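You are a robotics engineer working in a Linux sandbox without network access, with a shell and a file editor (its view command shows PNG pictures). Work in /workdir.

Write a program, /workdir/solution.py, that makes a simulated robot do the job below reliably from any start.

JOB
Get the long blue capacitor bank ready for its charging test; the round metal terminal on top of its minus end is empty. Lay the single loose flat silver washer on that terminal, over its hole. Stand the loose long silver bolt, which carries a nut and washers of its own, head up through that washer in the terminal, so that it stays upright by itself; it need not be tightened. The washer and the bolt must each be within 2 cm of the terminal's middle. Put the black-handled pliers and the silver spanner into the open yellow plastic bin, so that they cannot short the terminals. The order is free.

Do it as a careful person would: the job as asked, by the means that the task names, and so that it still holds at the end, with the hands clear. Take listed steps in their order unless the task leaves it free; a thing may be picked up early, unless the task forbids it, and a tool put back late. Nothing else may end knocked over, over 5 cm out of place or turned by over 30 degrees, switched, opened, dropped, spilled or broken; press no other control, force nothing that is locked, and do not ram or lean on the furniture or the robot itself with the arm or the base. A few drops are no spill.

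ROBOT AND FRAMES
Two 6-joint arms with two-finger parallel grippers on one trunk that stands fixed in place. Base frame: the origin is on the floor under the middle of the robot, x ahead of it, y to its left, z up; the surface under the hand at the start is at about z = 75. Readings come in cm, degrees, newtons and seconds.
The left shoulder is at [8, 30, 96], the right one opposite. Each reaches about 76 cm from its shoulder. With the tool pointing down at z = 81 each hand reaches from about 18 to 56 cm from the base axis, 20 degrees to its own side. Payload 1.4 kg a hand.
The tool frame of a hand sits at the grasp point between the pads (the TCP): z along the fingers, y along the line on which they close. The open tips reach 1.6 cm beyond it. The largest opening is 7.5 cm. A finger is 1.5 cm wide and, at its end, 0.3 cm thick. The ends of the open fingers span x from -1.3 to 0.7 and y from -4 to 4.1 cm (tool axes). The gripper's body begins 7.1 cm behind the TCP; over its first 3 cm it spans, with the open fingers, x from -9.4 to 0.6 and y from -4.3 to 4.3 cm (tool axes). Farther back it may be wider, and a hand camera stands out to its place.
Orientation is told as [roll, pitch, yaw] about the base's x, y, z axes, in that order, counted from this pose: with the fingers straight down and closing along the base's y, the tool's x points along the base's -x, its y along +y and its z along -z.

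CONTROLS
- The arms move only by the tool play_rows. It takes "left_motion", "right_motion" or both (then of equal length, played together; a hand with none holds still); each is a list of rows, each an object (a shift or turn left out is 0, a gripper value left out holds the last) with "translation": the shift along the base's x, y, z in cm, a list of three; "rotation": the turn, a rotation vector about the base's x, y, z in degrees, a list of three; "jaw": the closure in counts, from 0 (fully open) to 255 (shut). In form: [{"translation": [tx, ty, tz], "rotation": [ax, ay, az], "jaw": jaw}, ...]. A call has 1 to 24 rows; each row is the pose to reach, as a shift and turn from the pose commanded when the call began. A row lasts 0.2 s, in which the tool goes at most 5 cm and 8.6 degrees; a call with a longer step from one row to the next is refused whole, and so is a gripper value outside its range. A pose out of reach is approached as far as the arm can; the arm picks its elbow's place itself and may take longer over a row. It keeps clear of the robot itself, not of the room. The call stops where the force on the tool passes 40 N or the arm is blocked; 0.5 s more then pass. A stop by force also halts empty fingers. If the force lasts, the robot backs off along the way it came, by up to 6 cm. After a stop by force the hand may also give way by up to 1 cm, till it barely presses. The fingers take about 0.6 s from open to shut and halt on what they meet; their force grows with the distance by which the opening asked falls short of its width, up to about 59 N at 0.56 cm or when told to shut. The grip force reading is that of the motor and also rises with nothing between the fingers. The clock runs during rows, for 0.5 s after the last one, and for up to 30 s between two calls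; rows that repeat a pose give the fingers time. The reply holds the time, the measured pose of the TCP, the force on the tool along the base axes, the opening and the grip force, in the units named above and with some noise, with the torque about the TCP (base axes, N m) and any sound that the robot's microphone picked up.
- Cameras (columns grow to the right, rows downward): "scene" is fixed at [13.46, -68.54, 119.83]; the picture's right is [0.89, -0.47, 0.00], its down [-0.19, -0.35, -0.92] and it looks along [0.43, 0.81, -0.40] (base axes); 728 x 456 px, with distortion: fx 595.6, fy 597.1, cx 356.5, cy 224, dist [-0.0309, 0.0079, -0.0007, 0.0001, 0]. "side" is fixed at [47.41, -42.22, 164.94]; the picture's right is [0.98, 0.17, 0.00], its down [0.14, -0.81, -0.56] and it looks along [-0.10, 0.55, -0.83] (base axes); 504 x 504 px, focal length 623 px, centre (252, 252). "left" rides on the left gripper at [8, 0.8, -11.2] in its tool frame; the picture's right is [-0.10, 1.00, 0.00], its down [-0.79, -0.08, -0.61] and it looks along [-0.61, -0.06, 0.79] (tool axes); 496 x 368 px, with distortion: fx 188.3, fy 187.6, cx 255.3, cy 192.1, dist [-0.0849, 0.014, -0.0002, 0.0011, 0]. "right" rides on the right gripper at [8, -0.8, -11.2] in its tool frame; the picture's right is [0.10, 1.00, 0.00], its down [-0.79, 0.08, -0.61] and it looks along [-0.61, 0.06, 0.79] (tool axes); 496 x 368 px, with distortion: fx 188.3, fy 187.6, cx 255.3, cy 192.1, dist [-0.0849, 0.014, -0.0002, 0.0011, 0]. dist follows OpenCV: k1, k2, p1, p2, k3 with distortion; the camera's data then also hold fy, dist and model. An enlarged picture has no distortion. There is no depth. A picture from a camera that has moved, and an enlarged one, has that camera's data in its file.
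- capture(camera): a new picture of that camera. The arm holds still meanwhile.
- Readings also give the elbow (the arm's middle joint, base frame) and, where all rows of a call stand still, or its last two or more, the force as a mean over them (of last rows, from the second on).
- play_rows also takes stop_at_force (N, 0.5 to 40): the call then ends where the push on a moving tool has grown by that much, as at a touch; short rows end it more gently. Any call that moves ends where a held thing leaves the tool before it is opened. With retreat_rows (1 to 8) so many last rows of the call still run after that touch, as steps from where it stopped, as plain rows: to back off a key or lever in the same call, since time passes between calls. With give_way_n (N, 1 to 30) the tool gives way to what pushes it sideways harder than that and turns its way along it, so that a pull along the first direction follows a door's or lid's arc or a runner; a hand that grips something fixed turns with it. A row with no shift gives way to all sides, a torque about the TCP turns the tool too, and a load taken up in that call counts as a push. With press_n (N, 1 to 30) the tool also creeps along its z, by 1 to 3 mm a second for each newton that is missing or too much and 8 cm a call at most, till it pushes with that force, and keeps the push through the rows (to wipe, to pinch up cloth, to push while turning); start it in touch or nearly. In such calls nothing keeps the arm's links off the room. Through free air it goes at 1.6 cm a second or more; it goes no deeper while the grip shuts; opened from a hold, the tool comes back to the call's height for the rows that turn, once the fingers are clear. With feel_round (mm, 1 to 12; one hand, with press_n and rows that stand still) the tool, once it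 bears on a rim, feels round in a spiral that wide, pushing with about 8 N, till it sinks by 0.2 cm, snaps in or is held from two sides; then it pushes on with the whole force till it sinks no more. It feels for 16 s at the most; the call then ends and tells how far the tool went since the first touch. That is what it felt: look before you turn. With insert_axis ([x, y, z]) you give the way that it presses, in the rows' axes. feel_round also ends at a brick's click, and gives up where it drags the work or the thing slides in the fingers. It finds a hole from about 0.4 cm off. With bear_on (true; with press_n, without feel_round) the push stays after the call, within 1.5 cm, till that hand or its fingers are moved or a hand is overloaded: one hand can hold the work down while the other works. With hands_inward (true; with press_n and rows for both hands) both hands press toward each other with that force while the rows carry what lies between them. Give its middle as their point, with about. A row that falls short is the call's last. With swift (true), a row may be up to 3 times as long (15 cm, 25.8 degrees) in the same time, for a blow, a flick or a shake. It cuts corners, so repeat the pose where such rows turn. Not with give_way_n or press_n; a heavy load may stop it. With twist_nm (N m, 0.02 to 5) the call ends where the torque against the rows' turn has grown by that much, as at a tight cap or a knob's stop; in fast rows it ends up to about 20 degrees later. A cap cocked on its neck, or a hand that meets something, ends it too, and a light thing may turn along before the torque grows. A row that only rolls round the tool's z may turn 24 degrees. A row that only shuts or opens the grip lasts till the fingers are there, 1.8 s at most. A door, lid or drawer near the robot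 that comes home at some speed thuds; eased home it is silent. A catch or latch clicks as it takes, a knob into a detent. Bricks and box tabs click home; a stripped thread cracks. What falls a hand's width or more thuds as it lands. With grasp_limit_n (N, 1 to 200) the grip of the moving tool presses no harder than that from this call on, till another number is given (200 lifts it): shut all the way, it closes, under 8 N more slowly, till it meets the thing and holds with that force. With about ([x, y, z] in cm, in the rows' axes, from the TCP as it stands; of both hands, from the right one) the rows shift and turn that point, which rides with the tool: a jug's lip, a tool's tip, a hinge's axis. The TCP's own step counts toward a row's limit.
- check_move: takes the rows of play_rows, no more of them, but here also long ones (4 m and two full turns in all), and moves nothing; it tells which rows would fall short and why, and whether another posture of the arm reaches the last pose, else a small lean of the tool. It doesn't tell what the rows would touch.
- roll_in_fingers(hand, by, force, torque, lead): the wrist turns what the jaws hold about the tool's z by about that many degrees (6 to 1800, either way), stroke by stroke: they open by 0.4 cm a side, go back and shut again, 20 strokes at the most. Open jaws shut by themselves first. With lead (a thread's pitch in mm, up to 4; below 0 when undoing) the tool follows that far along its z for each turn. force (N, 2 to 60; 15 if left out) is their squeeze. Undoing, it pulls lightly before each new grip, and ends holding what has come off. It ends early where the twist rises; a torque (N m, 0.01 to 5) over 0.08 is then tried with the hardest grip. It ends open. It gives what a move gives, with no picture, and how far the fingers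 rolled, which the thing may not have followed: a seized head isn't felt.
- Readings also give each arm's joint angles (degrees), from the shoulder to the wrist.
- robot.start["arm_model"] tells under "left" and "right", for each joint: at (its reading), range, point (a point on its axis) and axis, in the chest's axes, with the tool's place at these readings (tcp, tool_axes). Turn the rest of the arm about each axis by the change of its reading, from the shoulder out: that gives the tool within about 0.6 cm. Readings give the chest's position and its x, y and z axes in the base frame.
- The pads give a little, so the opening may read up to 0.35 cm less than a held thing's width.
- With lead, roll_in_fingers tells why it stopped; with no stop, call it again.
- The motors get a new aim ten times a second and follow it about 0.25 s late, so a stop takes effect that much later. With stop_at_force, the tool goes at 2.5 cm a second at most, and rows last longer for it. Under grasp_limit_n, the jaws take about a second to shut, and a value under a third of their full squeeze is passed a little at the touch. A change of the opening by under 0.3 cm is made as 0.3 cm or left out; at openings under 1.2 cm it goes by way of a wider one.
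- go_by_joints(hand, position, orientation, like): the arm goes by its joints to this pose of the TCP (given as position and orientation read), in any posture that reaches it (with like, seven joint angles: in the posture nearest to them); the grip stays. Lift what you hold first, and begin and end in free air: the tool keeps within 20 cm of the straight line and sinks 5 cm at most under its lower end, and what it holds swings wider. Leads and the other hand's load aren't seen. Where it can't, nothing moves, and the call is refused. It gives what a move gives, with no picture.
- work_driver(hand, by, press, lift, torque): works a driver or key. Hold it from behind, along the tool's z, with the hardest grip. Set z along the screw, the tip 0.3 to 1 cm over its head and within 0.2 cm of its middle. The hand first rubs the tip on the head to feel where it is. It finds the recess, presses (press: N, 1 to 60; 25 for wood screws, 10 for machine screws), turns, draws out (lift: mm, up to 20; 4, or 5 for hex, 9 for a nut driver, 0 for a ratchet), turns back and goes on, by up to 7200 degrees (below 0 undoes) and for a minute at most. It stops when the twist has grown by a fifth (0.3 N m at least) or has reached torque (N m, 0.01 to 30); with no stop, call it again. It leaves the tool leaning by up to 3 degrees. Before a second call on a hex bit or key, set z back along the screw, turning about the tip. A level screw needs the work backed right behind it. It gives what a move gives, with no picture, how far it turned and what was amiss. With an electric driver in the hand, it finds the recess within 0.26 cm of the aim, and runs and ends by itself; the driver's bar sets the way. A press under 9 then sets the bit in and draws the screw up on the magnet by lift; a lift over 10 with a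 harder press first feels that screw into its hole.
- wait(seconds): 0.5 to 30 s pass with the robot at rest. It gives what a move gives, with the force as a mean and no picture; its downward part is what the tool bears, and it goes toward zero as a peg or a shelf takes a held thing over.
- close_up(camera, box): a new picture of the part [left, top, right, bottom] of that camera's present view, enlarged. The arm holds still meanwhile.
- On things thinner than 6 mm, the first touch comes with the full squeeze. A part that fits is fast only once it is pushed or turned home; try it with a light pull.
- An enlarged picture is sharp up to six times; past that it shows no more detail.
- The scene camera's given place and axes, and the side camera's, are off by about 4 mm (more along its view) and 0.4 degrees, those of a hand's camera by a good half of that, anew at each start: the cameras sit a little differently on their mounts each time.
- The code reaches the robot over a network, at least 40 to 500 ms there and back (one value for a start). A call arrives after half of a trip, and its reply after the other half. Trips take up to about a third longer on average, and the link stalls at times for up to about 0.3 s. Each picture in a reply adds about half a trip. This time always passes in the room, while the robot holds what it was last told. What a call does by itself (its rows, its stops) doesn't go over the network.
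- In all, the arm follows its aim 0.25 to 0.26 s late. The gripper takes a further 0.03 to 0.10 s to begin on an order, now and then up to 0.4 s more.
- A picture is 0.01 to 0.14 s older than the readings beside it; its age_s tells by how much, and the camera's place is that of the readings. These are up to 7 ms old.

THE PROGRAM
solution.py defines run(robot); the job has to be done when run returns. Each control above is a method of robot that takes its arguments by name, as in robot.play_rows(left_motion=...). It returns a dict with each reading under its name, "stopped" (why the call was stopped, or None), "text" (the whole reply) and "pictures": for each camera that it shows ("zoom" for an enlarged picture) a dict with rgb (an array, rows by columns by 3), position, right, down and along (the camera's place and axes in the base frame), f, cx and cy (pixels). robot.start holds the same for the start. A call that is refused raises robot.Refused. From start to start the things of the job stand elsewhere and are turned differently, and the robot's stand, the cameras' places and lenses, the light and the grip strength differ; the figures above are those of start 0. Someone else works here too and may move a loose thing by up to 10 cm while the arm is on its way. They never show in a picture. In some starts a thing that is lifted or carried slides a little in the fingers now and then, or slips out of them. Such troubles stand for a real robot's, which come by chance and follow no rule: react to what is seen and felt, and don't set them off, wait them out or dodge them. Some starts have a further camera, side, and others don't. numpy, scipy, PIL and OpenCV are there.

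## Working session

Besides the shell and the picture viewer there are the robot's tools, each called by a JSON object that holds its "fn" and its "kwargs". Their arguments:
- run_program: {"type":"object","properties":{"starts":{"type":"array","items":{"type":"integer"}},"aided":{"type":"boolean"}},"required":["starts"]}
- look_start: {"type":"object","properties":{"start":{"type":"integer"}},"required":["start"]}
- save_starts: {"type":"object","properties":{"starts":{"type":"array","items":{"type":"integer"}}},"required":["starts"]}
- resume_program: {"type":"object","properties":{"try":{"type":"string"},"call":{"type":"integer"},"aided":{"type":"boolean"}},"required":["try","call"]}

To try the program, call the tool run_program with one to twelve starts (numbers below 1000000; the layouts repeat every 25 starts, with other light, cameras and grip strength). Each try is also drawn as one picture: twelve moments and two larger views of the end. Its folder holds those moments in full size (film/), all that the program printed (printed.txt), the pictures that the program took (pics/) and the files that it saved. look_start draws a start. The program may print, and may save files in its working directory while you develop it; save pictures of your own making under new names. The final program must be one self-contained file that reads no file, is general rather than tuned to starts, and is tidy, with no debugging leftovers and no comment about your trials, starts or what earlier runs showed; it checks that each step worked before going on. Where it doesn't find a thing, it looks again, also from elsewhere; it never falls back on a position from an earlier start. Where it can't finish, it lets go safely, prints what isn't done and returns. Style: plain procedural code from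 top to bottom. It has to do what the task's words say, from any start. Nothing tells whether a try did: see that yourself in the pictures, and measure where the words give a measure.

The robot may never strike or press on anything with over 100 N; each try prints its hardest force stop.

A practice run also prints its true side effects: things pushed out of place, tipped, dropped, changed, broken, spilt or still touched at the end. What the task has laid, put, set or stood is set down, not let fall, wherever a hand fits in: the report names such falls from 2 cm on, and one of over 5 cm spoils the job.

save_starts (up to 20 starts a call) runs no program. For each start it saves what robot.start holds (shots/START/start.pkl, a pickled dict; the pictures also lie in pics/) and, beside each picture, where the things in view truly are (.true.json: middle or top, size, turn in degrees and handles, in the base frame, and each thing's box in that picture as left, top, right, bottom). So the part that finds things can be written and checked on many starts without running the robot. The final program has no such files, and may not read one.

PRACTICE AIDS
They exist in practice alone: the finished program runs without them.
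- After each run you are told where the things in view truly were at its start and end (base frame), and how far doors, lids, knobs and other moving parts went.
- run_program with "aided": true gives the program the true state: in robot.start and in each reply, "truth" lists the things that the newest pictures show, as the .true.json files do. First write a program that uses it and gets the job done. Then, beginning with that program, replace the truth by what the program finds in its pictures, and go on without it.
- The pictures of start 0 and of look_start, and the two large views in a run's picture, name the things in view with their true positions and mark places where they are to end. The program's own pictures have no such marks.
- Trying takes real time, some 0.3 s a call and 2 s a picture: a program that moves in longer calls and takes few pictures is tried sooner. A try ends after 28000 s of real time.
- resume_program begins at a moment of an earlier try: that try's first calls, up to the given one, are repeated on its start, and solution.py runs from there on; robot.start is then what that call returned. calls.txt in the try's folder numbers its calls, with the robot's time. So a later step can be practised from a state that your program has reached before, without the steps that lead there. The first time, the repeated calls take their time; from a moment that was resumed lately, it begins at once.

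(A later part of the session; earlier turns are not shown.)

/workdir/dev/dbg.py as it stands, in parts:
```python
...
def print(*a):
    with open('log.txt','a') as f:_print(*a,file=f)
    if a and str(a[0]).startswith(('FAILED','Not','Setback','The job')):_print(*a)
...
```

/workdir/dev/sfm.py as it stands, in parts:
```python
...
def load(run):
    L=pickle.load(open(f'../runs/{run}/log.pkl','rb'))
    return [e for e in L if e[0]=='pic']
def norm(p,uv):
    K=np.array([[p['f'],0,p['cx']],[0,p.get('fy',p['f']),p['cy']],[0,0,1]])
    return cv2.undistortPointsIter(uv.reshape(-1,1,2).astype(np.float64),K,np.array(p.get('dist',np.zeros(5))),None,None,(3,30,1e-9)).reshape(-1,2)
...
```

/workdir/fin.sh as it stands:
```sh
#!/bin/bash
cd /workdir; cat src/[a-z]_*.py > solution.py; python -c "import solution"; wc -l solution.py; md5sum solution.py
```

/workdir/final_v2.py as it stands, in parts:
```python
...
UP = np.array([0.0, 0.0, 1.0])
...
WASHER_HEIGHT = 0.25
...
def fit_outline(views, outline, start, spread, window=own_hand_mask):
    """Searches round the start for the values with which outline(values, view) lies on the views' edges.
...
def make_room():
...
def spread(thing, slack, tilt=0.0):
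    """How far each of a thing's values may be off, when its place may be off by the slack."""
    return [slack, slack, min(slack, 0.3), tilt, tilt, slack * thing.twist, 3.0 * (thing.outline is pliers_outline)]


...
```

```bash
cd /workdir && cat src/i_see.py src/j_steps.py src/z_run.py
```

```text
# ---------------------------------------------------------------- finding things

def middle_of(thing, values):
    return placed(values_pose(values), [thing.middle])[0]


def outline_ends(thing, values):
    """A thing's middle, and the points that lie farthest from it along its heading."""
    reach = (thing.hull[:, 0].max() - thing.middle[0]) * np.array([[0, 0, 0], [-1, 0, 0], [1, 0, 0]])
    return placed(values_pose(values), thing.middle + reach)


def spread(thing, slack, tilt=0.0):
    """How far each of a thing's values may be off, when its place may be off by the slack."""
    return [slack, slack, min(slack, 0.3), tilt, tilt, slack * thing.twist, 3.0 * (thing.outline is pliers_outline)]


def both_ways(values):
    return [np.r_[values[:5], values[5] + flip, 0] for flip in (0, 180)]


def lookalikes(thing, values):
    """The values, and others with which the thing has much the same outline."""
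    if thing.outline is spanner_outline:
        return [np.r_[values[:6], face] for face in (0, 1)]
    if thing.outline is fallen_bolt_outline:
        return both_ways(values)
    return [values]


def fit_thing(views, thing, values, slack):
    """Fits a thing near a place. Gives its values and the share of its outline that shows."""
    doubts = spread(thing, slack, thing.lean[int(values[2] > BENCH + 3)])
    fits = [fit_outline(views, thing.outline, start, doubts) for start in lookalikes(thing, values)]
    return max(fits, key=lambda fit: fit[1])


def measure(hand, thing, values, slack, doubt=1.0):
    """Takes a close picture and fits a thing there. Gives its values, or None if too little of it shows."""
    view = look(hand, middle_of(thing, values), thing.radius + 2 * slack)
    found, share = fit_thing([view], thing, values, slack)
    return found if share > thing.clear * doubt and abs(found[2] - values[2]) < 1.2 else None


def follow(hand, thing, slack, doubt=None):
    """Measures a thing again, near where it was."""
    values = measure(hand, thing, thing.values, slack, doubt or 0.55 + 0.7 * slack)
    if values is None:
        raise Failed(f"the {thing.name} cannot be seen in the expected place")
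    thing.values = values


def look_round(hand, room, forms, spot):
    """Looks at the surroundings of a spot from two sides, and gives the likeliest places there of a thing's forms."""
    views = []
    for swing in (-30, 30):
        with suppress(NoWay):
            travel(hand, vantage(hand, room, spot[None] + forms[0].height * UP, swing))
            views.append(look(hand, spot, 13 + forms[0].radius))
    places = [(fit_thing(views, form, values, 0.4)[1] / form.clear * 0.95 ** rank, form, values)
              for form in forms for rank, values in enumerate(search(views, form, spot[2], spot))]
    return [place[1:] for place in sorted(places, key=lambda place: -place[0])[:2]]


def guesses(hand, room, forms):
    """Where a thing may be, and in which form, the likeliest first. When they run out, the hand looks for more."""
    thing, mouth = forms[0], room.terminal.values[:3]
    known = [(form, form.values) for form in forms if form.values is not None]
    yield from known
    if thing.taken_from is None:
        yield from ((thing, values) for values in search(room.views, thing, BENCH)[:2])
    elif thing.target is room.terminal:
        yield thing, np.r_[mouth + thing.height * UP, 0, 0, 0, 0]
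    hint = (known[0][1] if known else mouth)[:2]
    yield from look_round(hand, room, forms, np.r_[hint, BENCH])
    if thing.target is room.terminal:
        yield from look_round(hand, room, [thing], mouth - 0.45 * UP)
    spots = [np.array([x, y, BENCH]) for x in (34, 52) for y in range(-32, 49, 16) if y * hand.side > -20]
    for spot in sorted(spots, key=lambda spot: np.linalg.norm(spot[:2] - hint)):
        yield from look_round(hand, room, forms, spot)


def find(hand, room, *forms):
    """Makes sure where a thing is, with a close picture from above. Gives the form in which it was found."""
    for form, guess in guesses(hand, room, forms):
        with suppress(NoWay):
            travel(hand, vantage(hand, room, outline_ends(form, guess)))
            values = measure(hand, form, guess, 0.5, 1.1)
            if values is not None:
                for other in forms:
                    other.values = values if other is form else None
                return form
    raise NoWay(f"the {hand.name} camera does not find the {forms[0].name}")


def find_terminal(hand, room, bank):
    """Looks at the bank's ends, the nearer one first, for the terminal that is empty."""
    ends = both_ways(bank)
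    tops = [placed(values_pose(end), [TERMINAL])[0] for end in ends]
    if room.terminal.values is not None and min(np.linalg.norm(tops - room.terminal.values[:3], axis=1)) < 2.5:
        return
    for end, top in sorted(zip(ends, tops), key=lambda pair: np.linalg.norm(pair[1])):
        room.bank.values = end
        for swing in (0, 40):
            travel(hand, vantage(hand, room, top[None], swing))
            room.terminal.values = measure(hand, room.terminal, np.r_[top, 0, 0, 0, 0], 0.7)
            if room.terminal.values is not None:
                end[:2] += room.terminal.values[:2] - top[:2]
                return
    raise Failed("no empty terminal is to be seen")


def find_hole(hand, room):
    """Measures the washer on the terminal, and the hole through it. Gives the level way from one to the other."""
    washer, terminal = room.washer, room.terminal
    view = look(hand, washer.values[:3], 2.8)
    values, share = fit_outline([view], washer_outline, np.r_[washer.values[:3], 0, 0, 0, 0], spread(washer, 0.4))
    top = values[:3]
    expected = np.r_[(top + terminal.values[:3])[:2] / 2, top[2] - WASHER_HEIGHT]
    mouth, hole_share = fit_outline([view], hole_outline, expected, [0.2, 0.2, 0],
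                                    lambda view: washer_window(top, view))
    if share < 0.3 or hole_share < 0.12 or np.linalg.norm((mouth - terminal.values[:3])[:2]) > 0.7:
        raise Failed("the terminal's hole is not to be seen through the washer")
    washer.values, terminal.values[:3] = values, mouth
    return mouth - top + WASHER_HEIGHT * UP


def map_room(hands, room):
    """Looks over the bench with both hands, and places the bank and the bin by their colours."""
    for hand in hands:
        park(hand)
    views = [view for hand in hands for view in survey(hand, 2 * (room.bank.values is not None))]
    if min(calibrate(hands, views)) < 100:
        raise Failed("the pictures are too poor to measure with")
    bank_score, bank = footprint(views, blue, (37.4, 6.2, 13.6))
    bin_score, box = footprint(views, yellow, (23, 14.5, 12.3))
    if bank_score < 0.15 or bin_score < 0.3:
        raise Failed("the bank or the bin is not to be seen")
    nearest = sorted(views, key=lambda view: np.linalg.norm(view.position - box[:3]))[:8]
    fits = [fit_outline(nearest, bin_outline, values, spread(room.bin, 1.0)) for values in both_ways(box)]
    room.bin.values = max(fits, key=lambda fit: fit[1])[0]
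    if room.bolt.values is None and room.fallen_bolt.values is None:
        room.bolt.values = search(views, room.bolt, BENCH)[0]
    hand = min(hands, key=lambda hand: np.linalg.norm(hand.pivots[0] - bank[:3]))
    find_terminal(hand, room, bank)
    park(hand)
    room.views = views


# ---------------------------------------------------------------- taking and letting go

def check_grip(hand, thing):
    """Makes sure that a thing is in the fingers, and measures how it sits there."""
    come_to_rest(hand)
    if not thing.width[0] < opening(hand) < thing.width[1]:
        raise Slipped(f"the {thing.name} missed the fingers or slipped out")
    tool = tool_pose(hand)
    thing.values = pose_values(compose(tool, invert(thing.grip)), thing.values[6])
    view = look(hand, middle_of(thing, thing.values), 1.2 * thing.radius)
    fits = [fit_outline([view], thing.outline, thing.values, spread(thing, slack * thing.radius, tilt))
            for slack, tilt in ((0.06, 0.04), (0.15, 0.12))]
    values, share = fits[int(fits[1][1] > fits[0][1] + 0.04)]
    if share < 0.65 * thing.clear:
        raise Slipped(f"the {thing.name} shifted in the fingers")
    if thing.outline is fallen_bolt_outline:                # seen end-on, it shows no more than its heading
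        values[:5] = thing.values[:5]
    thing.values, thing.grip = values, compose(invert(values_pose(values)), tool)


def grasp(hand, room, thing):
    """Shuts the fingers on a thing that has been found. Flat things are taken with the tips pressed on the bench."""
    thing.grip, skew = plan_grip(hand, room, thing)
    set_jaw(hand, thing.opening)
    travel(hand, raised(hand, compose(values_pose(thing.values), thing.grip), 5))
    for slack, rise, tries in ((0.4, 1.8, 2), (0.15, 0, 6), (0.1, 0, 6)):
        follow(hand, thing, slack)
        pose = compose(values_pose(thing.values), thing.grip)
        settle(hand, lifted(pose, rise), tries=tries, tolerance=thing.tolerance)
    pressed = thing.flat and thing.values[2] < BENCH + 3
    if thing.flat:
        pose = lifted(pose, -thing.height - thing.grip_height - 0.1)
        move(hand, pose, step=0.15)
    set_jaw(hand, thing.width[1] + 0.2, 5)
    if pressed:
        bear_down(hand, 7)
    set_jaw(hand, 0, 5)
    set_jaw(hand, 0, thing.force)
    thing.taken_at, thing.taken_from = pose, thing.values.copy()
    thing.values[5] += 0.7 * skew
    thing.grip = compose(invert(values_pose(thing.values)), tool_pose(hand))
    check_grip(hand, thing)


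def lift(hand, thing):
    hand.load = thing
    move(hand, *climb(hand, thing.taken_at, thing.taken_at[0][2] + 3)[1:], step=0.7)
    check_grip(hand, thing)


def carry(hand, pose):
    """Takes a load to a pose, no higher than it must go to pass over the bank."""
    travel(hand, pose, BENCH + TERMINAL[2] + 5.5 + hand.load.height + hand.load.grip_height, step=2.5)


def hover(hand, room, thing, rise):
    """Holds a thing above its target, and a little beyond it, so that the camera sees both."""
    position, rotation = plan_rest(hand, room, thing)
    beyond = 1.5 * heading(bearing(-rotation[:, 0]))
    carry(hand, raised(hand, (position + beyond, rotation), rise))
    check_grip(hand, thing)


def set_down(hand, thing, pose, gap, press):
    """Sets the held thing down from a gap above. Gives what was left of the way sideways."""
    left = settle(hand, lifted(pose, gap), invert(thing.grip)[0])
    move(hand, lifted(pose, -press), step=0.2)
    return left * [1, 1, 0]


def let_go(hand):
    """Opens the fingers a little and takes the hand straight up."""
    set_jaw(hand, min(opening(hand) + 1.6, FULL_OPENING))
    hand.load = None
    pose = tool_pose(hand)
    path = climb(hand, pose, max(CRUISE, pose[0][2] + 3))
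    move(hand, *path[1:3], step=1.0)
    move(hand, *path[3:])


def put_back(hand, thing):
    """Sets the held thing down as it was found, however it now sits in the fingers."""
    place = values_pose(thing.taken_from)
    if np.linalg.norm(tool_pose(hand)[0] - thing.taken_at[0]) > 5:
        carry(hand, raised(hand, compose(place, thing.grip), 3))
    for rise in (1.0, 0.0, -0.35):
        with suppress(Slipped):
            check_grip(hand, thing)
        settle(hand, lifted(compose(place, thing.grip), rise), invert(thing.grip)[0], tries=2)
    thing.values = thing.taken_from


def withdraw(hand):
    """After a failure: puts back what the hand still holds, and gets the hand out of the way."""
    thing = hand.load
    if thing and opening(hand) > 0.4:
        with suppress(Failed):
            put_back(hand, thing)
    elif thing:
        below = compose(tool_pose(hand), invert(thing.grip))[0][:2]
        thing.values = np.r_[below, BENCH + thing.height, 0, 0, thing.values[5:]]
    for action in (let_go, park):
        with suppress(Failed):
            action(hand)


# ---------------------------------------------------------------- the steps of the job

def in_bin(room, tool):
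    x, y, z = placed(invert(values_pose(room.bin.values)), [middle_of(tool, tool.values)])[0]
    return abs(x) < 8 and abs(y) < 6.5 and z < 5


def stow(hand, room, tool):
    find(hand, room, tool)
    if in_bin(room, tool):
        return
    grasp(hand, room, tool)
    lift(hand, tool)
    room.clear_spot.values = np.r_[middle_of(tool, tool.taken_from)[:2], BENCH, 0, 0, 0, 0]
    hover(hand, room, tool, 15)
    follow(hand, room.bin, 0.4)
    pose = plan_rest(hand, room, tool)
    path = climb(hand, pose, pose[0][2] + 14)[::-1]
    settle(hand, path[0], tolerance=(0.25, 0.5), tries=2)
    move(hand, *path[1:], lifted(pose, -0.3), step=1.0)
    tool.values = pose_values(compose(tool_pose(hand), invert(tool.grip)), tool.values[6])
    tool.values[2:5] = room.bin.values[2] + room.bin.floor + tool.height, 0, 0
    let_go(hand)
    travel(hand, vantage(hand, room, outline_ends(tool, tool.values)))
    follow(hand, tool, 0.5, 0.6)
    if not in_bin(room, tool):
        raise Failed(f"the {tool.name} is not in the bin")


def off_terminal(room, thing):
    """How far a thing's foot is from the mouth of the terminal's hole: sideways and upward."""
    offset = thing.values[:3] - thing.height * UP - room.terminal.values[:3]
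    return np.hypot(*offset[:2]), offset[2]


def pad_overlap(washer):
    """How far the held washer could slide before the pads would lose its rim."""
    x, _, z = invert(washer.grip)[0] - TIP
    return min(0.25 - x, x + 0.9, -z)


def take_washer(hand, room, washer):
    """Grips the washer anew till it sits well between the pads, and lifts it."""
    for least in (0.17, 0.15, 0.13, 0.1, 0.05):
        grasp(hand, room, washer)
        if pad_overlap(washer) > least:
            lift(hand, washer)
            return
    raise Failed("the washer does not sit well between the pads")


def lay_washer(hand, room, washer):
    find(hand, room, washer)
    with suppress(Failed):
        if off_terminal(room, washer)[0] < 0.7 and np.linalg.norm(find_hole(hand, room)) < 0.2:
            return
    take_washer(hand, room, washer)
    hover(hand, room, washer, 2.4)
    follow(hand, room.terminal, 0.4)
    pose, above, way, left = plan_rest(hand, room, washer), aimed_pose(hand), 0, 0
    for _ in range(4):
        pose = pose[0] + way - left, pose[1]
        left = set_down(hand, washer, pose, 0.6, 0.3)
        washer.values[:3] = compose(tool_pose(hand), invert(washer.grip))[0]
        way = find_hole(hand, room)
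        if np.linalg.norm(way) < 0.1:
            break
    hand.load = None
    set_jaw(hand, washer.opening + 0.6)
    move(hand, lifted(pose, 1.5), above, step=0.7)
    if np.linalg.norm(find_hole(hand, room)) > 0.3:
        raise Failed("the washer is not over the hole")


def stroke(hand, bolt, pose, centre):
    """Presses lightly on the held bolt and turns it clockwise."""
    pressed = [lifted(turned(pose, centre, -angle), -0.5) for angle in range(0, bolt.stroke + 1, 15)]
    move(hand, *pressed, turned(pose, centre, -bolt.stroke), step=2.0)


def thread_holds(hand, bolt):
    """Turns the held bolt where it stands. A light pull then tells whether its thread has caught."""
    hand.load = None
    stroke(hand, bolt, tool_pose(hand), bolt.values[:3])
    before = tool_pose(hand)
    move(hand, raised(hand, before, 1.8), step=1.1)
    if tool_pose(hand)[0][2] - before[0][2] > 0.5:
        hand.load = bolt
        return False
    move(hand, before, step=1.1)
    check_grip(hand, bolt)
    return True


def start_thread(hand, room, bolt, aside):
    """Sets the held bolt through the washer, with its aim put aside by so much, and tells whether it has caught."""
    hover(hand, room, bolt, 2.4)
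    if np.linalg.norm(find_hole(hand, room)) > 0.35:
        raise Failed("the washer has moved off the hole")
    position, rotation = plan_rest(hand, room, bolt)
    pose = position + rotation[:, :2] @ aside, rotation
    set_down(hand, bolt, pose, WASHER_HEIGHT + 0.3, 0.1)
    check_grip(hand, bolt)
    if off_terminal(room, bolt)[0] < 0.45 and np.hypot(*bolt.values[3:5]) < 0.08:
        return thread_holds(hand, bolt)
    move(hand, lifted(pose, 1.2), step=0.4)
    return False


def screw_in(hand, bolt):
    """Turns the bolt on by a turn and a half, stroke by stroke."""
    centre = bolt.values[:3]
    pose = turned(tool_pose(hand), centre, bolt.stroke)
    while bolt.turned < 540:
        set_jaw(hand, bolt.opening)
        move(hand, *(turned(pose, centre, -angle) for angle in range(bolt.stroke - 15, -1, -15)), step=2.0)
        settle(hand, pose, tolerance=(0.12, 0.15), tries=3)
        if set_jaw(hand, 0, 25) < bolt.width[0]:
            raise Failed("the bolt's head is not in the fingers")
        stroke(hand, bolt, pose, centre)
        bolt.turned += bolt.stroke


def take_fallen_bolt(hand, room, fallen):
    """Takes it for the best move that there is room for: to stand it, or else to lay it pointing more nearly ahead."""
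    for fallen.grips, fallen.rests in fallen.moves:
        with suppress(NoWay):
            grasp(hand, room, fallen)
            return
    raise NoWay("there is no room to take the fallen bolt")


def raise_bolt(hand, room):
    """Brings the fallen bolt to the spot that the tools have left clear, upright if it can."""
    fallen = room.fallen_bolt
    if room.clear_spot.values is None:
        raise Failed("no clear spot is known for the fallen bolt")
    take_fallen_bolt(hand, room, fallen)
    lift(hand, fallen)
    pose = plan_rest(hand, room, fallen)
    travel(hand, raised(hand, pose, 3), step=2.5)
    set_down(hand, fallen, pose, 1.2, 0.0)
    place = compose(pose, invert(fallen.grip))
    if place[1][2, 2] > 0.5:
        fallen.values = pose_values(place, 0)
    else:
        fallen.values, room.bolt.values = None, pose_values(compose(place, LYING), 0)
    let_go(hand)


def find_upright(hand, room, bolt):
    """Finds the bolt, and stands it up on the bench if it has fallen over."""
    for _ in range(5):
        if find(hand, room, bolt, room.fallen_bolt) is bolt:
            return
        raise_bolt(hand, room)
    raise Failed("the bolt does not stay upright on the bench")


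def stand_bolt(hand, room, bolt):
    find_upright(hand, room, bolt)
    if bolt.taken_from is not None and off_terminal(room, bolt)[0] > 1:
        lay_washer(hand, room, room.washer)
        find(hand, room, bolt)
    grasp(hand, room, bolt)
    if off_terminal(room, bolt)[0] > 1 or not thread_holds(hand, bolt):
        lift(hand, bolt)
        bolt.turned = 0
        asides = [(-0.07, 0), (-0.07, 0), (0.1, 0), (-0.25, 0), (-0.07, 0.2), (-0.07, -0.2)]
        if not any(start_thread(hand, room, bolt, aside) for aside in asides):
            raise Failed("the bolt's thread does not catch")
    screw_in(hand, bolt)
    let_go(hand)
    follow(hand, bolt, 0.3)
    sideways, upward = off_terminal(room, bolt)
    if sideways > 1.2 or upward > 0.8 or np.hypot(*bolt.values[3:5]) > 0.1:
        raise Failed("the bolt does not stand in the terminal")


def persist(step, thing, hands, room):
    """Tries a step till it has worked, with the hand nearer to the target. If that finds no way, the other tries."""
    handovers = 0
    for _ in range(8):
        try:
            if not room.views:
                map_room(hands, room)
            nearer_first = sorted(hands, key=lambda hand: np.linalg.norm(hand.pivots[0] - thing.target.values[:3]))
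            hand = nearer_first[handovers % 2]
            step(hand, room, thing)
            park(hand)
            return True
        except Failed as trouble:
            print(f"Setback with the {thing.name}: {trouble}.")
            for hand in hands:
                withdraw(hand)
            handovers += isinstance(trouble, NoWay)
            if handovers == 4:
                break
            if not isinstance(trouble, Slipped):
                room.views = []
    return False


def run(robot):
    hands, room = [make_hand(robot, name) for name in ("left", "right")], make_room()
    undone = []
    for tool in (room.spanner, room.pliers):
        if not persist(stow, tool, hands, room):
            undone.append(f"the {tool.name} into the bin")
    if not persist(lay_washer, room.washer, hands, room):
        undone += ["the washer onto the terminal", "the bolt into the terminal"]
    elif not persist(stand_bolt, room.bolt, hands, room):
        undone.append("the bolt into the terminal")
    print(f"Not done: {', '.join(undone)}." if undone else "The job is done.")
```

```bash
cd /workdir && cat dev/dbg.py; echo ------; cat dev/h.py; echo ------; cat dev/g1.py; echo -----; cat dev/w3.py; ls dev tools
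```

```text
import pickle,os
_print=print
def print(*a):
    with open('log.txt','a') as f:_print(*a,file=f)
    if a and str(a[0]).startswith(('FAILED','Not','Setback','The job')):_print(*a)
LOG=[];TAG=[''];CALLS=[0];FITS=[]
_look=look
def look(hand,target=None,radius=0.0,tag=None):
    v=_look(hand,target,radius);v.tag=tag or TAG[0];v.target=target;v.fits=[];v.call=CALLS[0];v.truth=TRUTH[0];LOG.append(v);return v
_fit=fit_outline
def fit_outline(views,outline,start,spread,*a):
    x,q=_fit(views,outline,start,spread,*a)
    for v in views:
        if hasattr(v,'fits'):v.fits.append((outline.__name__,x,q,project(v,outline(x,v).mean(1))))
    return x,q
TRUTH=[None];CAP=[1000]
class Counted:
    def __init__(s,r):s.r=r;s.start=r.start;s.Refused=r.Refused
    def __getattr__(s,k):
        f=getattr(s.r,k)
        def g(**a):
            CALLS[0]+=1
            if CALLS[0]>CAP[0]:raise RuntimeError('call cap')
            o=f(**a)
            if o.get('truth'):TRUTH[0]=o['truth']
            if o.get('stopped') or 'hear' in o.get('text','') :print('   call',CALLS[0],k,'stopped:',o.get('stopped'))
            return o
        return g
def truth(robot,name):
    for t in (TRUTH[0] or [])+robot.start.get('truth',[]):
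        if t['name']==name:return t
def bare(h):return SimpleNamespace(**{k:(getattr(x,'name',x) if k=='load' else x) for k,x in vars(h).items() if k not in('robot','reading')})
def save(robot,**extra):
    out=[]
    for v in LOG:
        d=dict(vars(v));h=d.pop('hand');d['hand']=bare(h) if h else None
        out.append(SimpleNamespace(**d))
    pickle.dump(dict(views=out,truth=robot.start.get('truth'),**extra),open('log.pkl','wb'))
def checkpoint(name,hands,**state):
    print('checkpoint',name,'call',CALLS[0]);pickle.dump(([bare(h) for h in hands],state,CALLS[0]),open(name+'.pkl','wb'))
def restore(robot,path):
    hands,state,CALLS[0]=pickle.load(open(path,'rb'))
    r=robot.wait(seconds=.5)
    for h in hands:h.robot=robot;h.reading=r
    return hands,state
np.set_printoptions(precision=2,suppress=True,linewidth=200)

def at_height(view, pixels, height):
    lines = sight_lines(view, pixels) @ view.axes.T
    return view.position + lines * (height - view.position[2]) / lines[:, 2:]


------
def run(robot):
    robot=Counted(robot);ROBOT[0]=robot
    try:go(robot)
    finally:save(robot)
ROBOT=[None]
NAMES=dict(washer='washer',bolt='minus terminal bolt',pliers='pliers',spanner='spanner',bin='parts bin',**{'fallen bolt':'minus terminal bolt'},terminal='supercapacitor bank')
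_measure=measure
def measure(hand,thing,values,*a,**k):
    TAG[0]=thing.name;n=len(LOG);out=_measure(hand,thing,values,*a,**k);f=max(LOG[-1].fits,key=lambda f:f[2])
    t=truth(ROBOT[0],NAMES[thing.name])
    print(' ',CALLS[0],thing.name,'ok  ' if out is not None else 'MISS','%.2f'%f[2],f[1],'d',(f[1]-values)[[0,1,2,5]],'w',opening(hand),'tip',placed(tool_pose(hand),[TIP])[0],*((t['centre'],t['yaw'],t['tilt']) if t else()))
    TAG[0]='';return out
_choose=choose
def choose(cost,ranges):
    out=_choose(cost,ranges)
    if len(ranges)>2:print('  plan',np.round(out[0],1),'%.1f'%out[1])
    return out
_survey=survey
def survey(hand,rise):
    TAG[0]='survey';out=_survey(hand,rise);TAG[0]='';return out
_calibrate=calibrate
def calibrate(hands,views):
    out=_calibrate(hands,views);print('matches',out);return out
_settle=settle
def settle(hand,pose,*a,**k):
    n=CALLS[0];out=_settle(hand,pose,*a,**k);print('     settle',CALLS[0]-n,out);return out
def prepare(robot):
    hands=[make_hand(robot,n) for n in('left','right')]
    room=make_room();map_room(hands,room);print('bank',room.bank.values,'bin',room.bin.values)
    return hands,room
def ck(name,hands,room):
    r=SimpleNamespace(**vars(room));r.views=[SimpleNamespace(**{**vars(v),'hand':v.hand.name}) for v in room.views]
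    checkpoint(name,hands,views=r.views,things={k:(t.values,getattr(t,'grip',None)) for k,t in vars(room).items() if k not in('views','body')})
def rs(robot,path):
    hands,st=restore(robot,path);room=make_room()
    for k,(v,g) in st['things'].items():getattr(room,k).values=None if v is None else np.r_[v,0][:7];getattr(room,k).grip=g;getattr(room,k).taken_from=None if g is None else v.copy()
    for h in hands:h.load=h.load and getattr(room,h.load)
    for v in st['views']:v.hand=hands[v.hand=='right']
    room.views=st['views'];return hands,room
_find_hole=find_hole
def find_hole(hand,room):
    TAG[0]='seat';t=truth(ROBOT[0],'washer')
    try:return _find_hole(hand,room)
    finally:
        w,f=LOG[-1].fits[-2:];t=truth(ROBOT[0],'washer');print(' ',CALLS[0],'seat %.2f %.2f'%(w[2],f[2]),w[1][:3],(f[1]-w[1][:3])[:2],t and t['centre']);TAG[0]=''
_holds=thread_holds
def thread_holds(hand,bolt):
    T=ROOM[0].terminal.values[:3];r=tool_pose(hand)[1];F=np.c_[heading(bearing(r[:,0])),heading(bearing(r[:,1])),UP];a=(bolt.values[:3]-T)@F
    out=_holds(hand,bolt);print('HOLDS',out,a,(bolt.values[:3]-T)@F);return out
ROOM=[None];_room=make_room
def make_room():ROOM[0]=_room();return ROOM[0]
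_check=check_grip
def check_grip(hand,thing):
    TAG[0]=thing.name;n=len(LOG)
    try:_check(hand,thing)
    finally:
        t=truth(ROBOT[0],NAMES[thing.name]);TAG[0]=''
        print(' ',CALLS[0],thing.name,'held',*(['%.2f'%f[2] for f in LOG[-1].fits] if len(LOG)>n else []),thing.values,'w',opening(hand),'in',invert(thing.grip)[0],*((t['centre'],t['tilt']) if t else()))
------
_persist=persist
def persist(step,thing,hands,room):
    out=_persist(step,thing,hands,room);ck(thing.name,hands,room);return out
_map=map_room
def map_room(hands,room):
    _map(hands,room);print('bank',room.bank.values,'bin',room.bin.values)
    if not os.path.exists('mapped.pkl'):ck('mapped',hands,room)
def go(robot):
    hands, room = [make_hand(robot, name) for name in ("left", "right")], make_room()
    undone = []
    for tool in (room.spanner, room.pliers):
        if not persist(stow, tool, hands, room):
            undone.append(f"the {tool.name} into the bin")
    if not persist(lay_washer, room.washer, hands, room):
        undone += ["the washer onto the terminal", "the bolt into the terminal"]
    elif not persist(stand_bolt, room.bolt, hands, room):
        undone.append("the bolt into the terminal")
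    print(f"Not done: {', '.join(undone)}." if undone else "The job is done.")
def run(robot):
    robot=Counted(robot);ROBOT[0]=robot
    try:go(robot)
    finally:save(robot)
_well=pad_overlap
def pad_overlap(w):print('GRIP',invert(w.grip)[0]-TIP,'%.2f'%_well(w));return _well(w)
-----
RES=eval(open('/workdir/dev/res.txt').read())
PRESS=[7];_bear=bear_down
def bear_down(hand,force):_bear(hand,PRESS[0])
def shake(hand,top,n,kind):
    r=to_read(hand,top);t=hand.reading['t'];cyc={'box':[[0,0,-0.8],[-2,0,0],[0,0,0],[0,0,0]],'x':[[-2,0,0],[-2,0,0],[0,0,0],[0,0,0]],'z':[[0,0,1.5],[0,0,1.5],[0,0,0],[0,0,0]],'y':[[0,2,0],[0,2,0],[0,0,0],[0,0,0]],
      'slow':[[-2*(1-np.cos(k*np.pi/12))/2,0,-.6*np.sin(k*np.pi/12)] for k in range(1,25)]}[kind]
    for k in range(n):
        DONE[0]=k*24;play(hand,[(r[0]+v,r[1]) for v in cyc*(24//len(cyc))])
    DONE[0]=n*24
DONE=[0]
def go(robot):
    CAP[0]=9000
    hands,room=rs(robot,RES['ck']);hand=hands[0];w=room.washer;home=None;res={}
    for rep in range(RES['reps']):
      for V in RES['variants']:
        w.force=V.get('F',12);w.behind=V.get('b',0);PRESS[0]=V.get('press',7);p=V.get('p');w.grips[2]=(10,38,10,15) if p is None else fixed(p);DONE[0]=0;g=None
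        try:
            find(hand,room,w)
            if home is None:home=w.values.copy()+np.r_[RES.get('home',[0,0]),np.zeros(5)]
            for _ in range(3):
                grasp(hand,room,w)
                if pad_overlap(w)>0.08:break
            g=invert(w.grip)[0]-TIP;wd=opening(hand);lift(hand,w)
            top=(aimed_pose(hand)[0]+np.r_[home[:2]-w.taken_from[:2]+V.get("at",0),-1.2],aimed_pose(hand)[1]);move(hand,top,step=1.0)
            shake(hand,top,RES['n'],V.get('kind','box'))
            check_grip(hand,w);q=invert(w.grip)[0]-TIP;w.taken_from[:2]=home[:2]
            put_back(hand,w);let_go(hand);out='held (%.2f %.2f)>(%.2f %.2f) %.2f'%(g[0],g[2],q[0],q[2],wd)
        except Failed as e:
            row=str(e).split()[3] if 'row' in str(e) else '0'
            out='LOST@%d (%.2f %.2f) %.2f'%(DONE[0]+int(row),g[0],g[2],wd) if g is not None else 'ERR '+str(e)[:40]
            withdraw(hand)
        res.setdefault(str(V),[]).append(out)
    for k,v in res.items():_print(k,' | '.join(v))
def run(robot):
    robot=Counted(robot);ROBOT[0]=robot
    try:go(robot)
    finally:save(robot)
dev:
base.py
binfit.py
bolt2.py
cal1.py
cal2.py
dbg.py
e1.py
e10.py
e11.py
e2.py
e3.py
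e4.py
e5.py
e6.py
e7.py
e8.py
e9.py
f1.py
f2.py
f3.py
fit.py
fittest.py
g1.py
g2.py
g3.py
h.py
k1.py
k2.py
k3.py
k4.py
k5.py
k6.py
lib.py
mv.py
plantest.py
pnp0.py
pt2.py
reach.py
recal.py
rect.py
refine.py
res.txt
s1.py
s2.py
s3.py
seat.py
sfm.py
sfm_005_start1.pkl
sfm_005_start2.pkl
sfm_005_start3.pkl
v.py
w1.py
w2.py
w3.py

tools:
mont.py
p.py
sheet.py
sub.py
v.py
```

```bash
cd /workdir && ./fin.sh && cp -r src src_old7 && ls runs | tail -30 && ls runs/056_start215/pics | tail -60 && cat runs/056_start215/printed.txt && cat runs/056_start215/pics/408*.json
```

```text
1511 solution.py
7a428dbb6cf80a2585a9c5e84b199bce  solution.py
054_start108
054_start117
054_start120
055_start202
055_start204
055_start209
055_start210
055_start211
055_start212
056_start213
056_start214
056_start215
056_start216
056_start218
056_start219
057_start215
058_start215
059_start215
060_start215
061_start215
062_start215
063_start108
064_start117
065_start108
066_start24
067_start24
068_start108
069_start108
070_start108
071_start215
608_zoom.json
608_zoom.png
611_zoom.json
611_zoom.png
629_left.json
629_left.png
632_left.json
632_left.png
635_left.json
635_left.png
637_zoom.json
637_zoom.png
640_left.json
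640_left.png
643_left.json
643_left.png
646_left.json
646_left.png
648_zoom.json
648_zoom.png
651_left.json
651_left.png
653_zoom.json
653_zoom.png
657_left.json
657_left.png
660_left.json
660_left.png
663_left.json
663_left.png
669_right.json
669_right.png
672_right.json
672_right.png
675_right.json
675_right.png
677_zoom.json
677_zoom.png
680_right.json
680_right.png
683_right.json
683_right.png
686_right.json
686_right.png
688_zoom.json
688_zoom.png
691_right.json
691_right.png
693_zoom.json
693_zoom.png
696_right.json
696_right.png
699_right.json
699_right.png
702_right.json
702_right.png
710_zoom.json
710_zoom.png
712_zoom.json
712_zoom.png
Setback with the washer: stopped in row 12 (left hand): the held thing left the tool; the commanded pose is now the measured one.
Setback with the washer: stopped in row 10 (left hand): the held thing left the tool; the commanded pose is now the measured one.
Setback with the washer: stopped in row 1 (left hand): the held thing left the tool; the commanded pose is now the measured one.
Setback with the washer: there is no room to take the washer.
Setback with the washer: there is no room to take the washer.
Setback with the washer: there is no room to take the washer.
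Setback with the washer: there is no room to take the washer.
Not done: the washer onto the terminal, the bolt into the terminal.
{"position": [34.1, 19.76, 110.26], "right": [0.4753, 0.8798, 0.0093], "down": [0.5507, -0.3058, 0.7768], "along": [0.6862, -0.3641, -0.6298], "f": 1071.7, "cx": 229.5, "cy": 569.6, "age_s": 0.127}
```

```bash
cd /workdir && ls runs/*/log.pkl | tail -60; du -sh runs; df -h /workdir | tail -1
```

```text
runs/018_start1/log.pkl
runs/019_start1/log.pkl
runs/020_start0/log.pkl
runs/021_start1/log.pkl
runs/022_start0/log.pkl
runs/022_start1/log.pkl
runs/022_start3/log.pkl
runs/023_start0/log.pkl
runs/023_start3/log.pkl
runs/025_start0/log.pkl
runs/026_start2/log.pkl
runs/027_start0/log.pkl
runs/028_start0/log.pkl
runs/029_start6/log.pkl
runs/030_start6/log.pkl
runs/031_start1/log.pkl
runs/032_start4/log.pkl
runs/033_start7/log.pkl
runs/034_start12/log.pkl
runs/034_start13/log.pkl
runs/034_start2/log.pkl
runs/035_start7/log.pkl
runs/036_start14/log.pkl
runs/036_start15/log.pkl
runs/036_start16/log.pkl
runs/036_start9/log.pkl
runs/037_start19/log.pkl
runs/037_start20/log.pkl
runs/037_start22/log.pkl
runs/037_start24/log.pkl
runs/040_start21/log.pkl
runs/041_start21/log.pkl
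runs/042_start21/log.pkl
runs/044_start21/log.pkl
runs/046_start25/log.pkl
runs/046_start26/log.pkl
runs/046_start28/log.pkl
runs/046_start32/log.pkl
runs/049_start103/log.pkl
runs/049_start106/log.pkl
runs/049_start107/log.pkl
runs/050_start106/log.pkl
runs/051_start106/log.pkl
runs/052_start24/log.pkl
runs/053_start24/log.pkl
runs/054_start103/log.pkl
runs/054_start108/log.pkl
runs/054_start117/log.pkl
runs/054_start120/log.pkl
runs/057_start215/log.pkl
runs/062_start215/log.pkl
runs/063_start108/log.pkl
runs/064_start117/log.pkl
runs/065_start108/log.pkl
runs/066_start24/log.pkl
runs/067_start24/log.pkl
runs/068_start108/log.pkl
runs/069_start108/log.pkl
runs/070_start108/log.pkl
runs/071_start215/log.pkl
5.4G	runs
/dev/vda        252G  7.2G   75G   9% /
```

```bash
cd /workdir && cat > /tmp/bare.py <<'EOF'
import sys,pickle,glob,json
sys.path.insert(0,'/workdir')
from final_v2 import *
np.set_printoptions(precision=2,suppress=True,linewidth=200)
runs=['036_start14','036_start15','036_start16','036_start9','037_start19','037_start20','037_start22','037_start24','046_start25','046_start26','046_start28','046_start32','049_start103','049_start106','049_start107','054_start103','054_start108','054_start117','054_start120','057_start215']
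room=make_room()
for r in runs:
    d=pickle.load(open(f'/workdir/runs/{r}/log.pkl','rb'))
    out=[]
    for v in d['views']:
        if not v.fits: continue
        names=[f[0] for f in v.fits]
        if 'terminal_outline' in names:
            f=v.fits[0]
            if f[2]<0.4: continue
            kind='bare';m=f[1].copy();w=np.r_[m[:3]+WASHER_HEIGHT*UP,0,0,0,0]
        elif 'hole_outline' in names:
            f=v.fits[0];kind='on  ';w=f[1].copy();m=np.r_[w[:3]-WASHER_HEIGHT*UP,0,0,0,0]
        else: continue
        if not hasattr(v,'opening'):continue
        wv,ws=fit_outline([v],washer_outline,w,spread(room.washer,0.5,0.12 if v.opening>7 else 0))
        tv,ts=fit_outline([v],terminal_outline,m,spread(room.terminal,0.5))
        print(r,v.call,kind,'open %.1f'%v.opening,'dist %.1f'%np.linalg.norm(v.position-m[:3]),'washer %.2f terminal %.2f'%(ws,ts),'dw',(wv-w)[:3],'dt',(tv-m)[:3],flush=True)
EOF
python /tmp/bare.py > /tmp/bare.txt; grep bare /tmp/bare.txt | cut -c1-130; wc -l /tmp/bare.txt
```

```text
036_start14 84 bare open 7.5 dist 24.5 washer 0.25 terminal 0.65 dw [-0.2   0.09  0.52] dt [-0.01  0.    0.01]
036_start14 220 bare open 2.3 dist 15.8 washer 0.44 terminal 0.67 dw [ 1.14 -0.35 -2.12] dt [ 0.01  0.17 -0.06]
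036_start15 83 bare open 7.5 dist 24.7 washer 0.36 terminal 0.67 dw [-0.03 -0.07  0.21] dt [-0.   -0.    0.01]
036_start15 216 bare open 2.3 dist 15.8 washer 0.44 terminal 0.71 dw [ 1.22 -0.37 -2.04] dt [ 0.02  0.19 -0.02]
036_start16 85 bare open 7.5 dist 23.6 washer 0.19 terminal 0.65 dw [-0.09  0.07  0.46] dt [-0.    0.    0.01]
036_start16 213 bare open 2.3 dist 15.4 washer 0.42 terminal 0.61 dw [ 0.88 -0.64 -1.96] dt [-0.01 -0.02  0.07]
036_start9 84 bare open 7.5 dist 25.0 washer 0.34 terminal 0.63 dw [-0.37  0.15  0.88] dt [ 0.01 -0.   -0.01]
036_start9 255 bare open 2.3 dist 16.4 washer 0.40 terminal 0.57 dw [ 1.15 -0.25 -2.12] dt [0.02 0.13 0.01]
037_start19 86 bare open 7.5 dist 24.2 washer 0.21 terminal 0.71 dw [-0.01 -0.    0.34] dt [ 0.   -0.   -0.01]
037_start19 223 bare open 2.3 dist 15.1 washer 0.41 terminal 0.59 dw [ 0.96 -0.36 -2.02] dt [-0.    0.04  0.02]
037_start20 83 bare open 7.5 dist 24.6 washer 0.33 terminal 0.71 dw [ 0.2  -0.13 -0.14] dt [-0.    0.    0.01]
037_start20 251 bare open 2.3 dist 14.9 washer 0.39 terminal 0.69 dw [ 0.83 -0.13 -1.23] dt [ 0.06  0.12 -0.04]
037_start22 84 bare open 7.5 dist 24.8 washer 0.19 terminal 0.63 dw [-0.21  0.09  0.65] dt [-0.    0.    0.01]
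037_start22 210 bare open 2.3 dist 16.0 washer 0.37 terminal 0.60 dw [ 0.65 -0.14 -1.41] dt [0.04 0.12 0.03]
037_start24 86 bare open 7.5 dist 24.8 washer 0.19 terminal 0.58 dw [-0.24  0.02  0.63] dt [-0.01  0.    0.01]
037_start24 222 bare open 2.3 dist 16.5 washer 0.43 terminal 0.64 dw [ 1.05 -0.66 -2.14] dt [-0.03 -0.03  0.04]
046_start25 83 bare open 7.5 dist 24.0 washer 0.19 terminal 0.61 dw [-0.28  0.01  0.78] dt [-0. -0.  0.]
046_start26 84 bare open 7.5 dist 24.1 washer 0.21 terminal 0.64 dw [-0.28  0.04  0.76] dt [ 0.01 -0.   -0.02]
046_start28 84 bare open 7.5 dist 25.5 washer 0.36 terminal 0.70 dw [ 0.4  -0.22 -1.04] dt [0. 0. 0.]
046_start32 86 bare open 7.5 dist 24.7 washer 0.26 terminal 0.63 dw [ 0.24 -0.15 -0.19] dt [-0.    0.    0.01]
049_start103 84 bare open 7.5 dist 25.5 washer 0.37 terminal 0.68 dw [ 0.44 -0.19 -1.09] dt [ 0.01 -0.   -0.01]
049_start106 85 bare open 7.5 dist 24.6 washer 0.27 terminal 0.66 dw [ 0.06 -0.08  0.12] dt [-0. -0. -0.]
049_start106 215 bare open 2.3 dist 16.2 washer 0.43 terminal 0.70 dw [ 1.09 -0.53 -1.82] dt [0.01 0.15 0.23]
049_start106 457 bare open 2.3 dist 16.2 washer 0.43 terminal 0.65 dw [ 0.78 -0.85 -2.06] dt [-0.15 -0.2   0.01]
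049_start107 86 bare open 7.5 dist 25.1 washer 0.32 terminal 0.64 dw [ 0.05 -0.12 -0.  ] dt [-0.    0.    0.01]
054_start103 84 bare open 7.5 dist 25.4 washer 0.38 terminal 0.68 dw [ 0.52 -0.22 -1.18] dt [-0.01  0.    0.02]
054_start103 343 bare open 2.2 dist 15.6 washer 0.20 terminal 0.63 dw [-0.6   0.46  0.38] dt [-0.19  0.26 -0.16]
054_start108 83 bare open 7.5 dist 25.0 washer 0.47 terminal 0.66 dw [ 1.14 -0.61 -2.12] dt [ 0. -0. -0.]
054_start108 220 bare open 2.3 dist 15.8 washer 0.39 terminal 0.66 dw [ 0.83 -0.19 -1.41] dt [ 0.12  0.13 -0.06]
054_start117 84 bare open 7.5 dist 24.7 washer 0.28 terminal 0.63 dw [ 0.15 -0.17 -0.14] dt [ 0.   -0.   -0.01]
054_start117 226 bare open 2.3 dist 15.9 washer 0.43 terminal 0.66 dw [ 1.26 -0.43 -2.01] dt [ 0.06  0.22 -0.02]
054_start120 85 bare open 7.5 dist 25.2 washer 0.36 terminal 0.70 dw [ 0.28 -0.17 -0.3 ] dt [-0.  0.  0.]
054_start120 257 bare open 2.2 dist 15.6 washer 0.37 terminal 0.68 dw [ 0.85 -0.09 -1.34] dt [ 0.03  0.2  -0.09]
057_start215 85 bare open 7.5 dist 24.4 washer 0.24 terminal 0.63 dw [-0.07 -0.07  0.2 ] dt [-0.01  0.    0.01]
057_start215 252 bare open 2.3 dist 15.3 washer 0.43 terminal 0.65 dw [ 1.25 -0.31 -2.03] dt [ 0.04  0.2  -0.06]
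95 /tmp/bare.txt
```

```bash
cd /workdir && grep ' on ' /tmp/bare.txt | cut -c1-130
```

```text
036_start14 228 on   open 2.3 dist 15.3 washer 0.55 terminal 0.30 dw [-0.26  0.19  0.12] dt [-0.04  0.07  0.02]
036_start14 238 on   open 2.3 dist 14.9 washer 0.59 terminal 0.26 dw [ 0. -0. -0.] dt [ 0.46 -0.23 -0.55]
036_start14 242 on   open 3.9 dist 16.2 washer 0.58 terminal 0.26 dw [ 0. -0. -0.] dt [ 0.26 -0.03 -0.42]
036_start14 282 on   open 1.6 dist 20.4 washer 0.56 terminal 0.45 dw [ 0.  0. -0.] dt [-0.61  0.24  1.71]
036_start15 225 on   open 2.3 dist 14.9 washer 0.65 terminal 0.33 dw [ 0.22 -0.04 -0.08] dt [ 0.06 -0.02 -0.07]
036_start15 233 on   open 2.3 dist 15.0 washer 0.60 terminal 0.45 dw [ 0. -0. -0.] dt [-0.67  0.3   0.98]
036_start15 237 on   open 3.9 dist 15.9 washer 0.57 terminal 0.25 dw [ 0. -0.  0.] dt [ 0.1  -0.18  0.17]
036_start15 277 on   open 1.6 dist 20.9 washer 0.60 terminal 0.29 dw [-0.    0.    0.01] dt [-0.46  0.2   1.04]
036_start16 218 on   open 2.3 dist 14.4 washer 0.57 terminal 0.27 dw [ 0. -0. -0.] dt [ 0.2  -0.15 -0.28]
036_start16 224 on   open 3.9 dist 15.7 washer 0.52 terminal 0.42 dw [ 0. -0. -0.] dt [-0.47  0.34  1.26]
036_start16 262 on   open 1.6 dist 20.3 washer 0.56 terminal 0.42 dw [-0.   -0.    0.01] dt [-0.57  0.27  1.73]
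036_start9 263 on   open 2.3 dist 15.3 washer 0.49 terminal 0.23 dw [ 0. -0. -0.] dt [ 0.92 -0.36 -1.09]
036_start9 267 on   open 3.9 dist 16.2 washer 0.52 terminal 0.42 dw [ 0.  0. -0.] dt [-0.61  0.23  1.32]
036_start9 309 on   open 1.6 dist 21.4 washer 0.54 terminal 0.44 dw [-0. -0. -0.] dt [-0.64  0.21  1.79]
037_start19 231 on   open 2.3 dist 14.3 washer 0.53 terminal 0.32 dw [ 0.17 -0.01  0.02] dt [-0.03 -0.02  0.12]
037_start19 239 on   open 2.3 dist 14.3 washer 0.46 terminal 0.25 dw [-0. -0.  0.] dt [ 0.94 -0.55 -1.24]
037_start19 243 on   open 3.9 dist 15.3 washer 0.49 terminal 0.41 dw [ 0. -0. -0.] dt [-0.53  0.24  1.3 ]
037_start19 281 on   open 1.6 dist 20.5 washer 0.56 terminal 0.35 dw [-0. -0.  0.] dt [-0.69  0.23  1.87]
037_start19 298 on   open 1.6 dist 20.6 washer 0.56 terminal 0.37 dw [ 0. -0.  0.] dt [-0.37  0.09  0.13]
037_start20 260 on   open 2.3 dist 14.6 washer 0.55 terminal 0.28 dw [-0. -0.  0.] dt [ 1.45 -0.41 -1.11]
037_start20 264 on   open 4.0 dist 15.1 washer 0.57 terminal 0.45 dw [-0.  0. -0.] dt [-1.19  0.4   1.59]
037_start20 305 on   open 1.6 dist 19.1 washer 0.59 terminal 0.25 dw [-0.    0.    0.01] dt [-0.44  0.07  0.77]
037_start22 220 on   open 2.3 dist 15.1 washer 0.52 terminal 0.28 dw [-0.01 -0.    0.01] dt [ 0.15 -0.06 -0.05]
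037_start22 224 on   open 3.9 dist 16.1 washer 0.51 terminal 0.42 dw [ 0.   -0.   -0.01] dt [-0.55  0.23  1.32]
037_start22 270 on   open 1.6 dist 21.1 washer 0.60 terminal 0.44 dw [ 0. -0.  0.] dt [-0.58  0.17  1.74]
037_start24 230 on   open 2.3 dist 15.5 washer 0.56 terminal 0.28 dw [ 0.  0. -0.] dt [ 1.06 -0.56 -1.43]
037_start24 234 on   open 3.9 dist 16.6 washer 0.55 terminal 0.30 dw [-0. -0. -0.] dt [ 0.13 -0.08 -0.3 ]
037_start24 271 on   open 1.6 dist 21.5 washer 0.59 terminal 0.26 dw [-0.    0.    0.01] dt [-0.08  0.04  0.05]
049_start106 221 on   open 2.3 dist 15.3 washer 0.56 terminal 0.26 dw [-0.1   0.2   0.08] dt [ 0.21 -0.11 -0.18]
049_start106 227 on   open 2.3 dist 15.1 washer 0.57 terminal 0.28 dw [0. 0. 0.] dt [ 0.07 -0.1  -0.06]
049_start106 231 on   open 3.9 dist 16.0 washer 0.55 terminal 0.41 dw [-0.01  0.    0.01] dt [-0.56  0.33  1.24]
049_start106 270 on   open 1.6 dist 20.8 washer 0.61 terminal 0.29 dw [ 0.   -0.   -0.01] dt [-0.43  0.2   1.06]
049_start106 284 on   open 1.6 dist 21.3 washer 0.58 terminal 0.41 dw [-0.    0.    0.01] dt [-0.68  0.18  1.74]
049_start106 300 on   open 1.6 dist 20.7 washer 0.67 terminal 0.47 dw [-0.  0.  0.] dt [-0.53  0.14  0.09]
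049_start106 420 on   open 7.5 dist 24.9 washer 0.58 terminal 0.43 dw [-0.12  0.07  0.24] dt [-0.59  0.18  0.19]
049_start106 463 on   open 2.3 dist 15.1 washer 0.57 terminal 0.43 dw [-0.25  0.1   0.12] dt [-0.81  0.46  1.18]
049_start106 468 on   open 2.3 dist 15.1 washer 0.54 terminal 0.28 dw [-0.1   0.02  0.1 ] dt [ 0.2  -0.04 -0.2 ]
049_start106 478 on   open 2.3 dist 15.0 washer 0.51 terminal 0.27 dw [-0.  0.  0.] dt [ 0.14 -0.04 -0.2 ]
049_start106 482 on   open 4.0 dist 15.9 washer 0.51 terminal 0.27 dw [-0.  0.  0.] dt [ 0.47 -0.21 -0.96]
049_start106 518 on   open 1.6 dist 20.9 washer 0.57 terminal 0.28 dw [-0.    0.    0.01] dt [-0.18  0.14  0.41]
049_start107 795 on   open 7.5 dist 30.4 washer 0.50 terminal 0.48 dw [ 0.02  0.02 -0.04] dt [-0.94 -1.    1.9 ]
049_start107 841 on   open 7.5 dist 30.4 washer 0.48 terminal 0.47 dw [ 0.01  0.01 -0.01] dt [-0.93 -1.01  1.87]
054_start103 348 on   open 2.2 dist 15.0 washer 0.49 terminal 0.35 dw [ 0. -0. -0.] dt [-0.45  0.58  0.91]
054_start103 352 on   open 3.9 dist 15.2 washer 0.50 terminal 0.35 dw [ 0.  0. -0.] dt [-0.66  0.24  0.96]
054_start103 390 on   open 1.6 dist 20.2 washer 0.55 terminal 0.31 dw [-0.  0. -0.] dt [ 0.64 -0.24 -0.57]
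054_start108 230 on   open 2.3 dist 14.9 washer 0.55 terminal 0.42 dw [ 0. -0. -0.] dt [-0.64  0.28  0.93]
054_start108 234 on   open 3.9 dist 15.8 washer 0.54 terminal 0.43 dw [-0.  0.  0.] dt [-0.59  0.27  1.14]
054_start108 269 on   open 1.6 dist 20.5 washer 0.59 terminal 0.37 dw [-0.  0.  0.] dt [-0.72  0.35  1.65]
054_start117 232 on   open 2.3 dist 15.5 washer 0.56 terminal 0.44 dw [-0.25  0.1   0.13] dt [-0.89  0.45  1.11]
054_start117 242 on   open 2.3 dist 15.2 washer 0.57 terminal 0.24 dw [ 0. -0.  0.] dt [ 0.2  -0.15 -0.2 ]
054_start117 246 on   open 3.9 dist 16.1 washer 0.53 terminal 0.39 dw [ 0. -0.  0.] dt [-0.6   0.36  1.22]
054_start117 292 on   open 1.6 dist 20.8 washer 0.53 terminal 0.44 dw [ 0.01 -0.   -0.01] dt [-0.64  0.24  1.68]
054_start120 267 on   open 2.2 dist 15.4 washer 0.56 terminal 0.24 dw [0.13 0.   0.03] dt [ 1.5  -0.55 -1.03]
054_start120 276 on   open 2.2 dist 15.7 washer 0.50 terminal 0.25 dw [-0.19  0.16  0.12] dt [ 0.96 -0.34 -0.66]
054_start120 287 on   open 2.2 dist 15.5 washer 0.59 terminal 0.26 dw [ 0.01 -0.   -0.  ] dt [ 1.51 -0.47 -1.14]
054_start120 291 on   open 4.0 dist 15.9 washer 0.59 terminal 0.36 dw [-0.  0.  0.] dt [-0.67  0.25  1.05]
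054_start120 332 on   open 1.6 dist 20.0 washer 0.54 terminal 0.29 dw [-0. -0.  0.] dt [-0.83  0.21  1.58]
057_start215 263 on   open 2.3 dist 14.7 washer 0.59 terminal 0.43 dw [-0.01  0.    0.01] dt [-0.66  0.28  0.97]
057_start215 267 on   open 3.9 dist 15.4 washer 0.60 terminal 0.43 dw [-0.  0.  0.] dt [-0.6   0.28  1.19]
057_start215 314 on   open 1.6 dist 20.5 washer 0.63 terminal 0.45 dw [-0.    0.    0.01] dt [-0.6   0.25  1.62]
```

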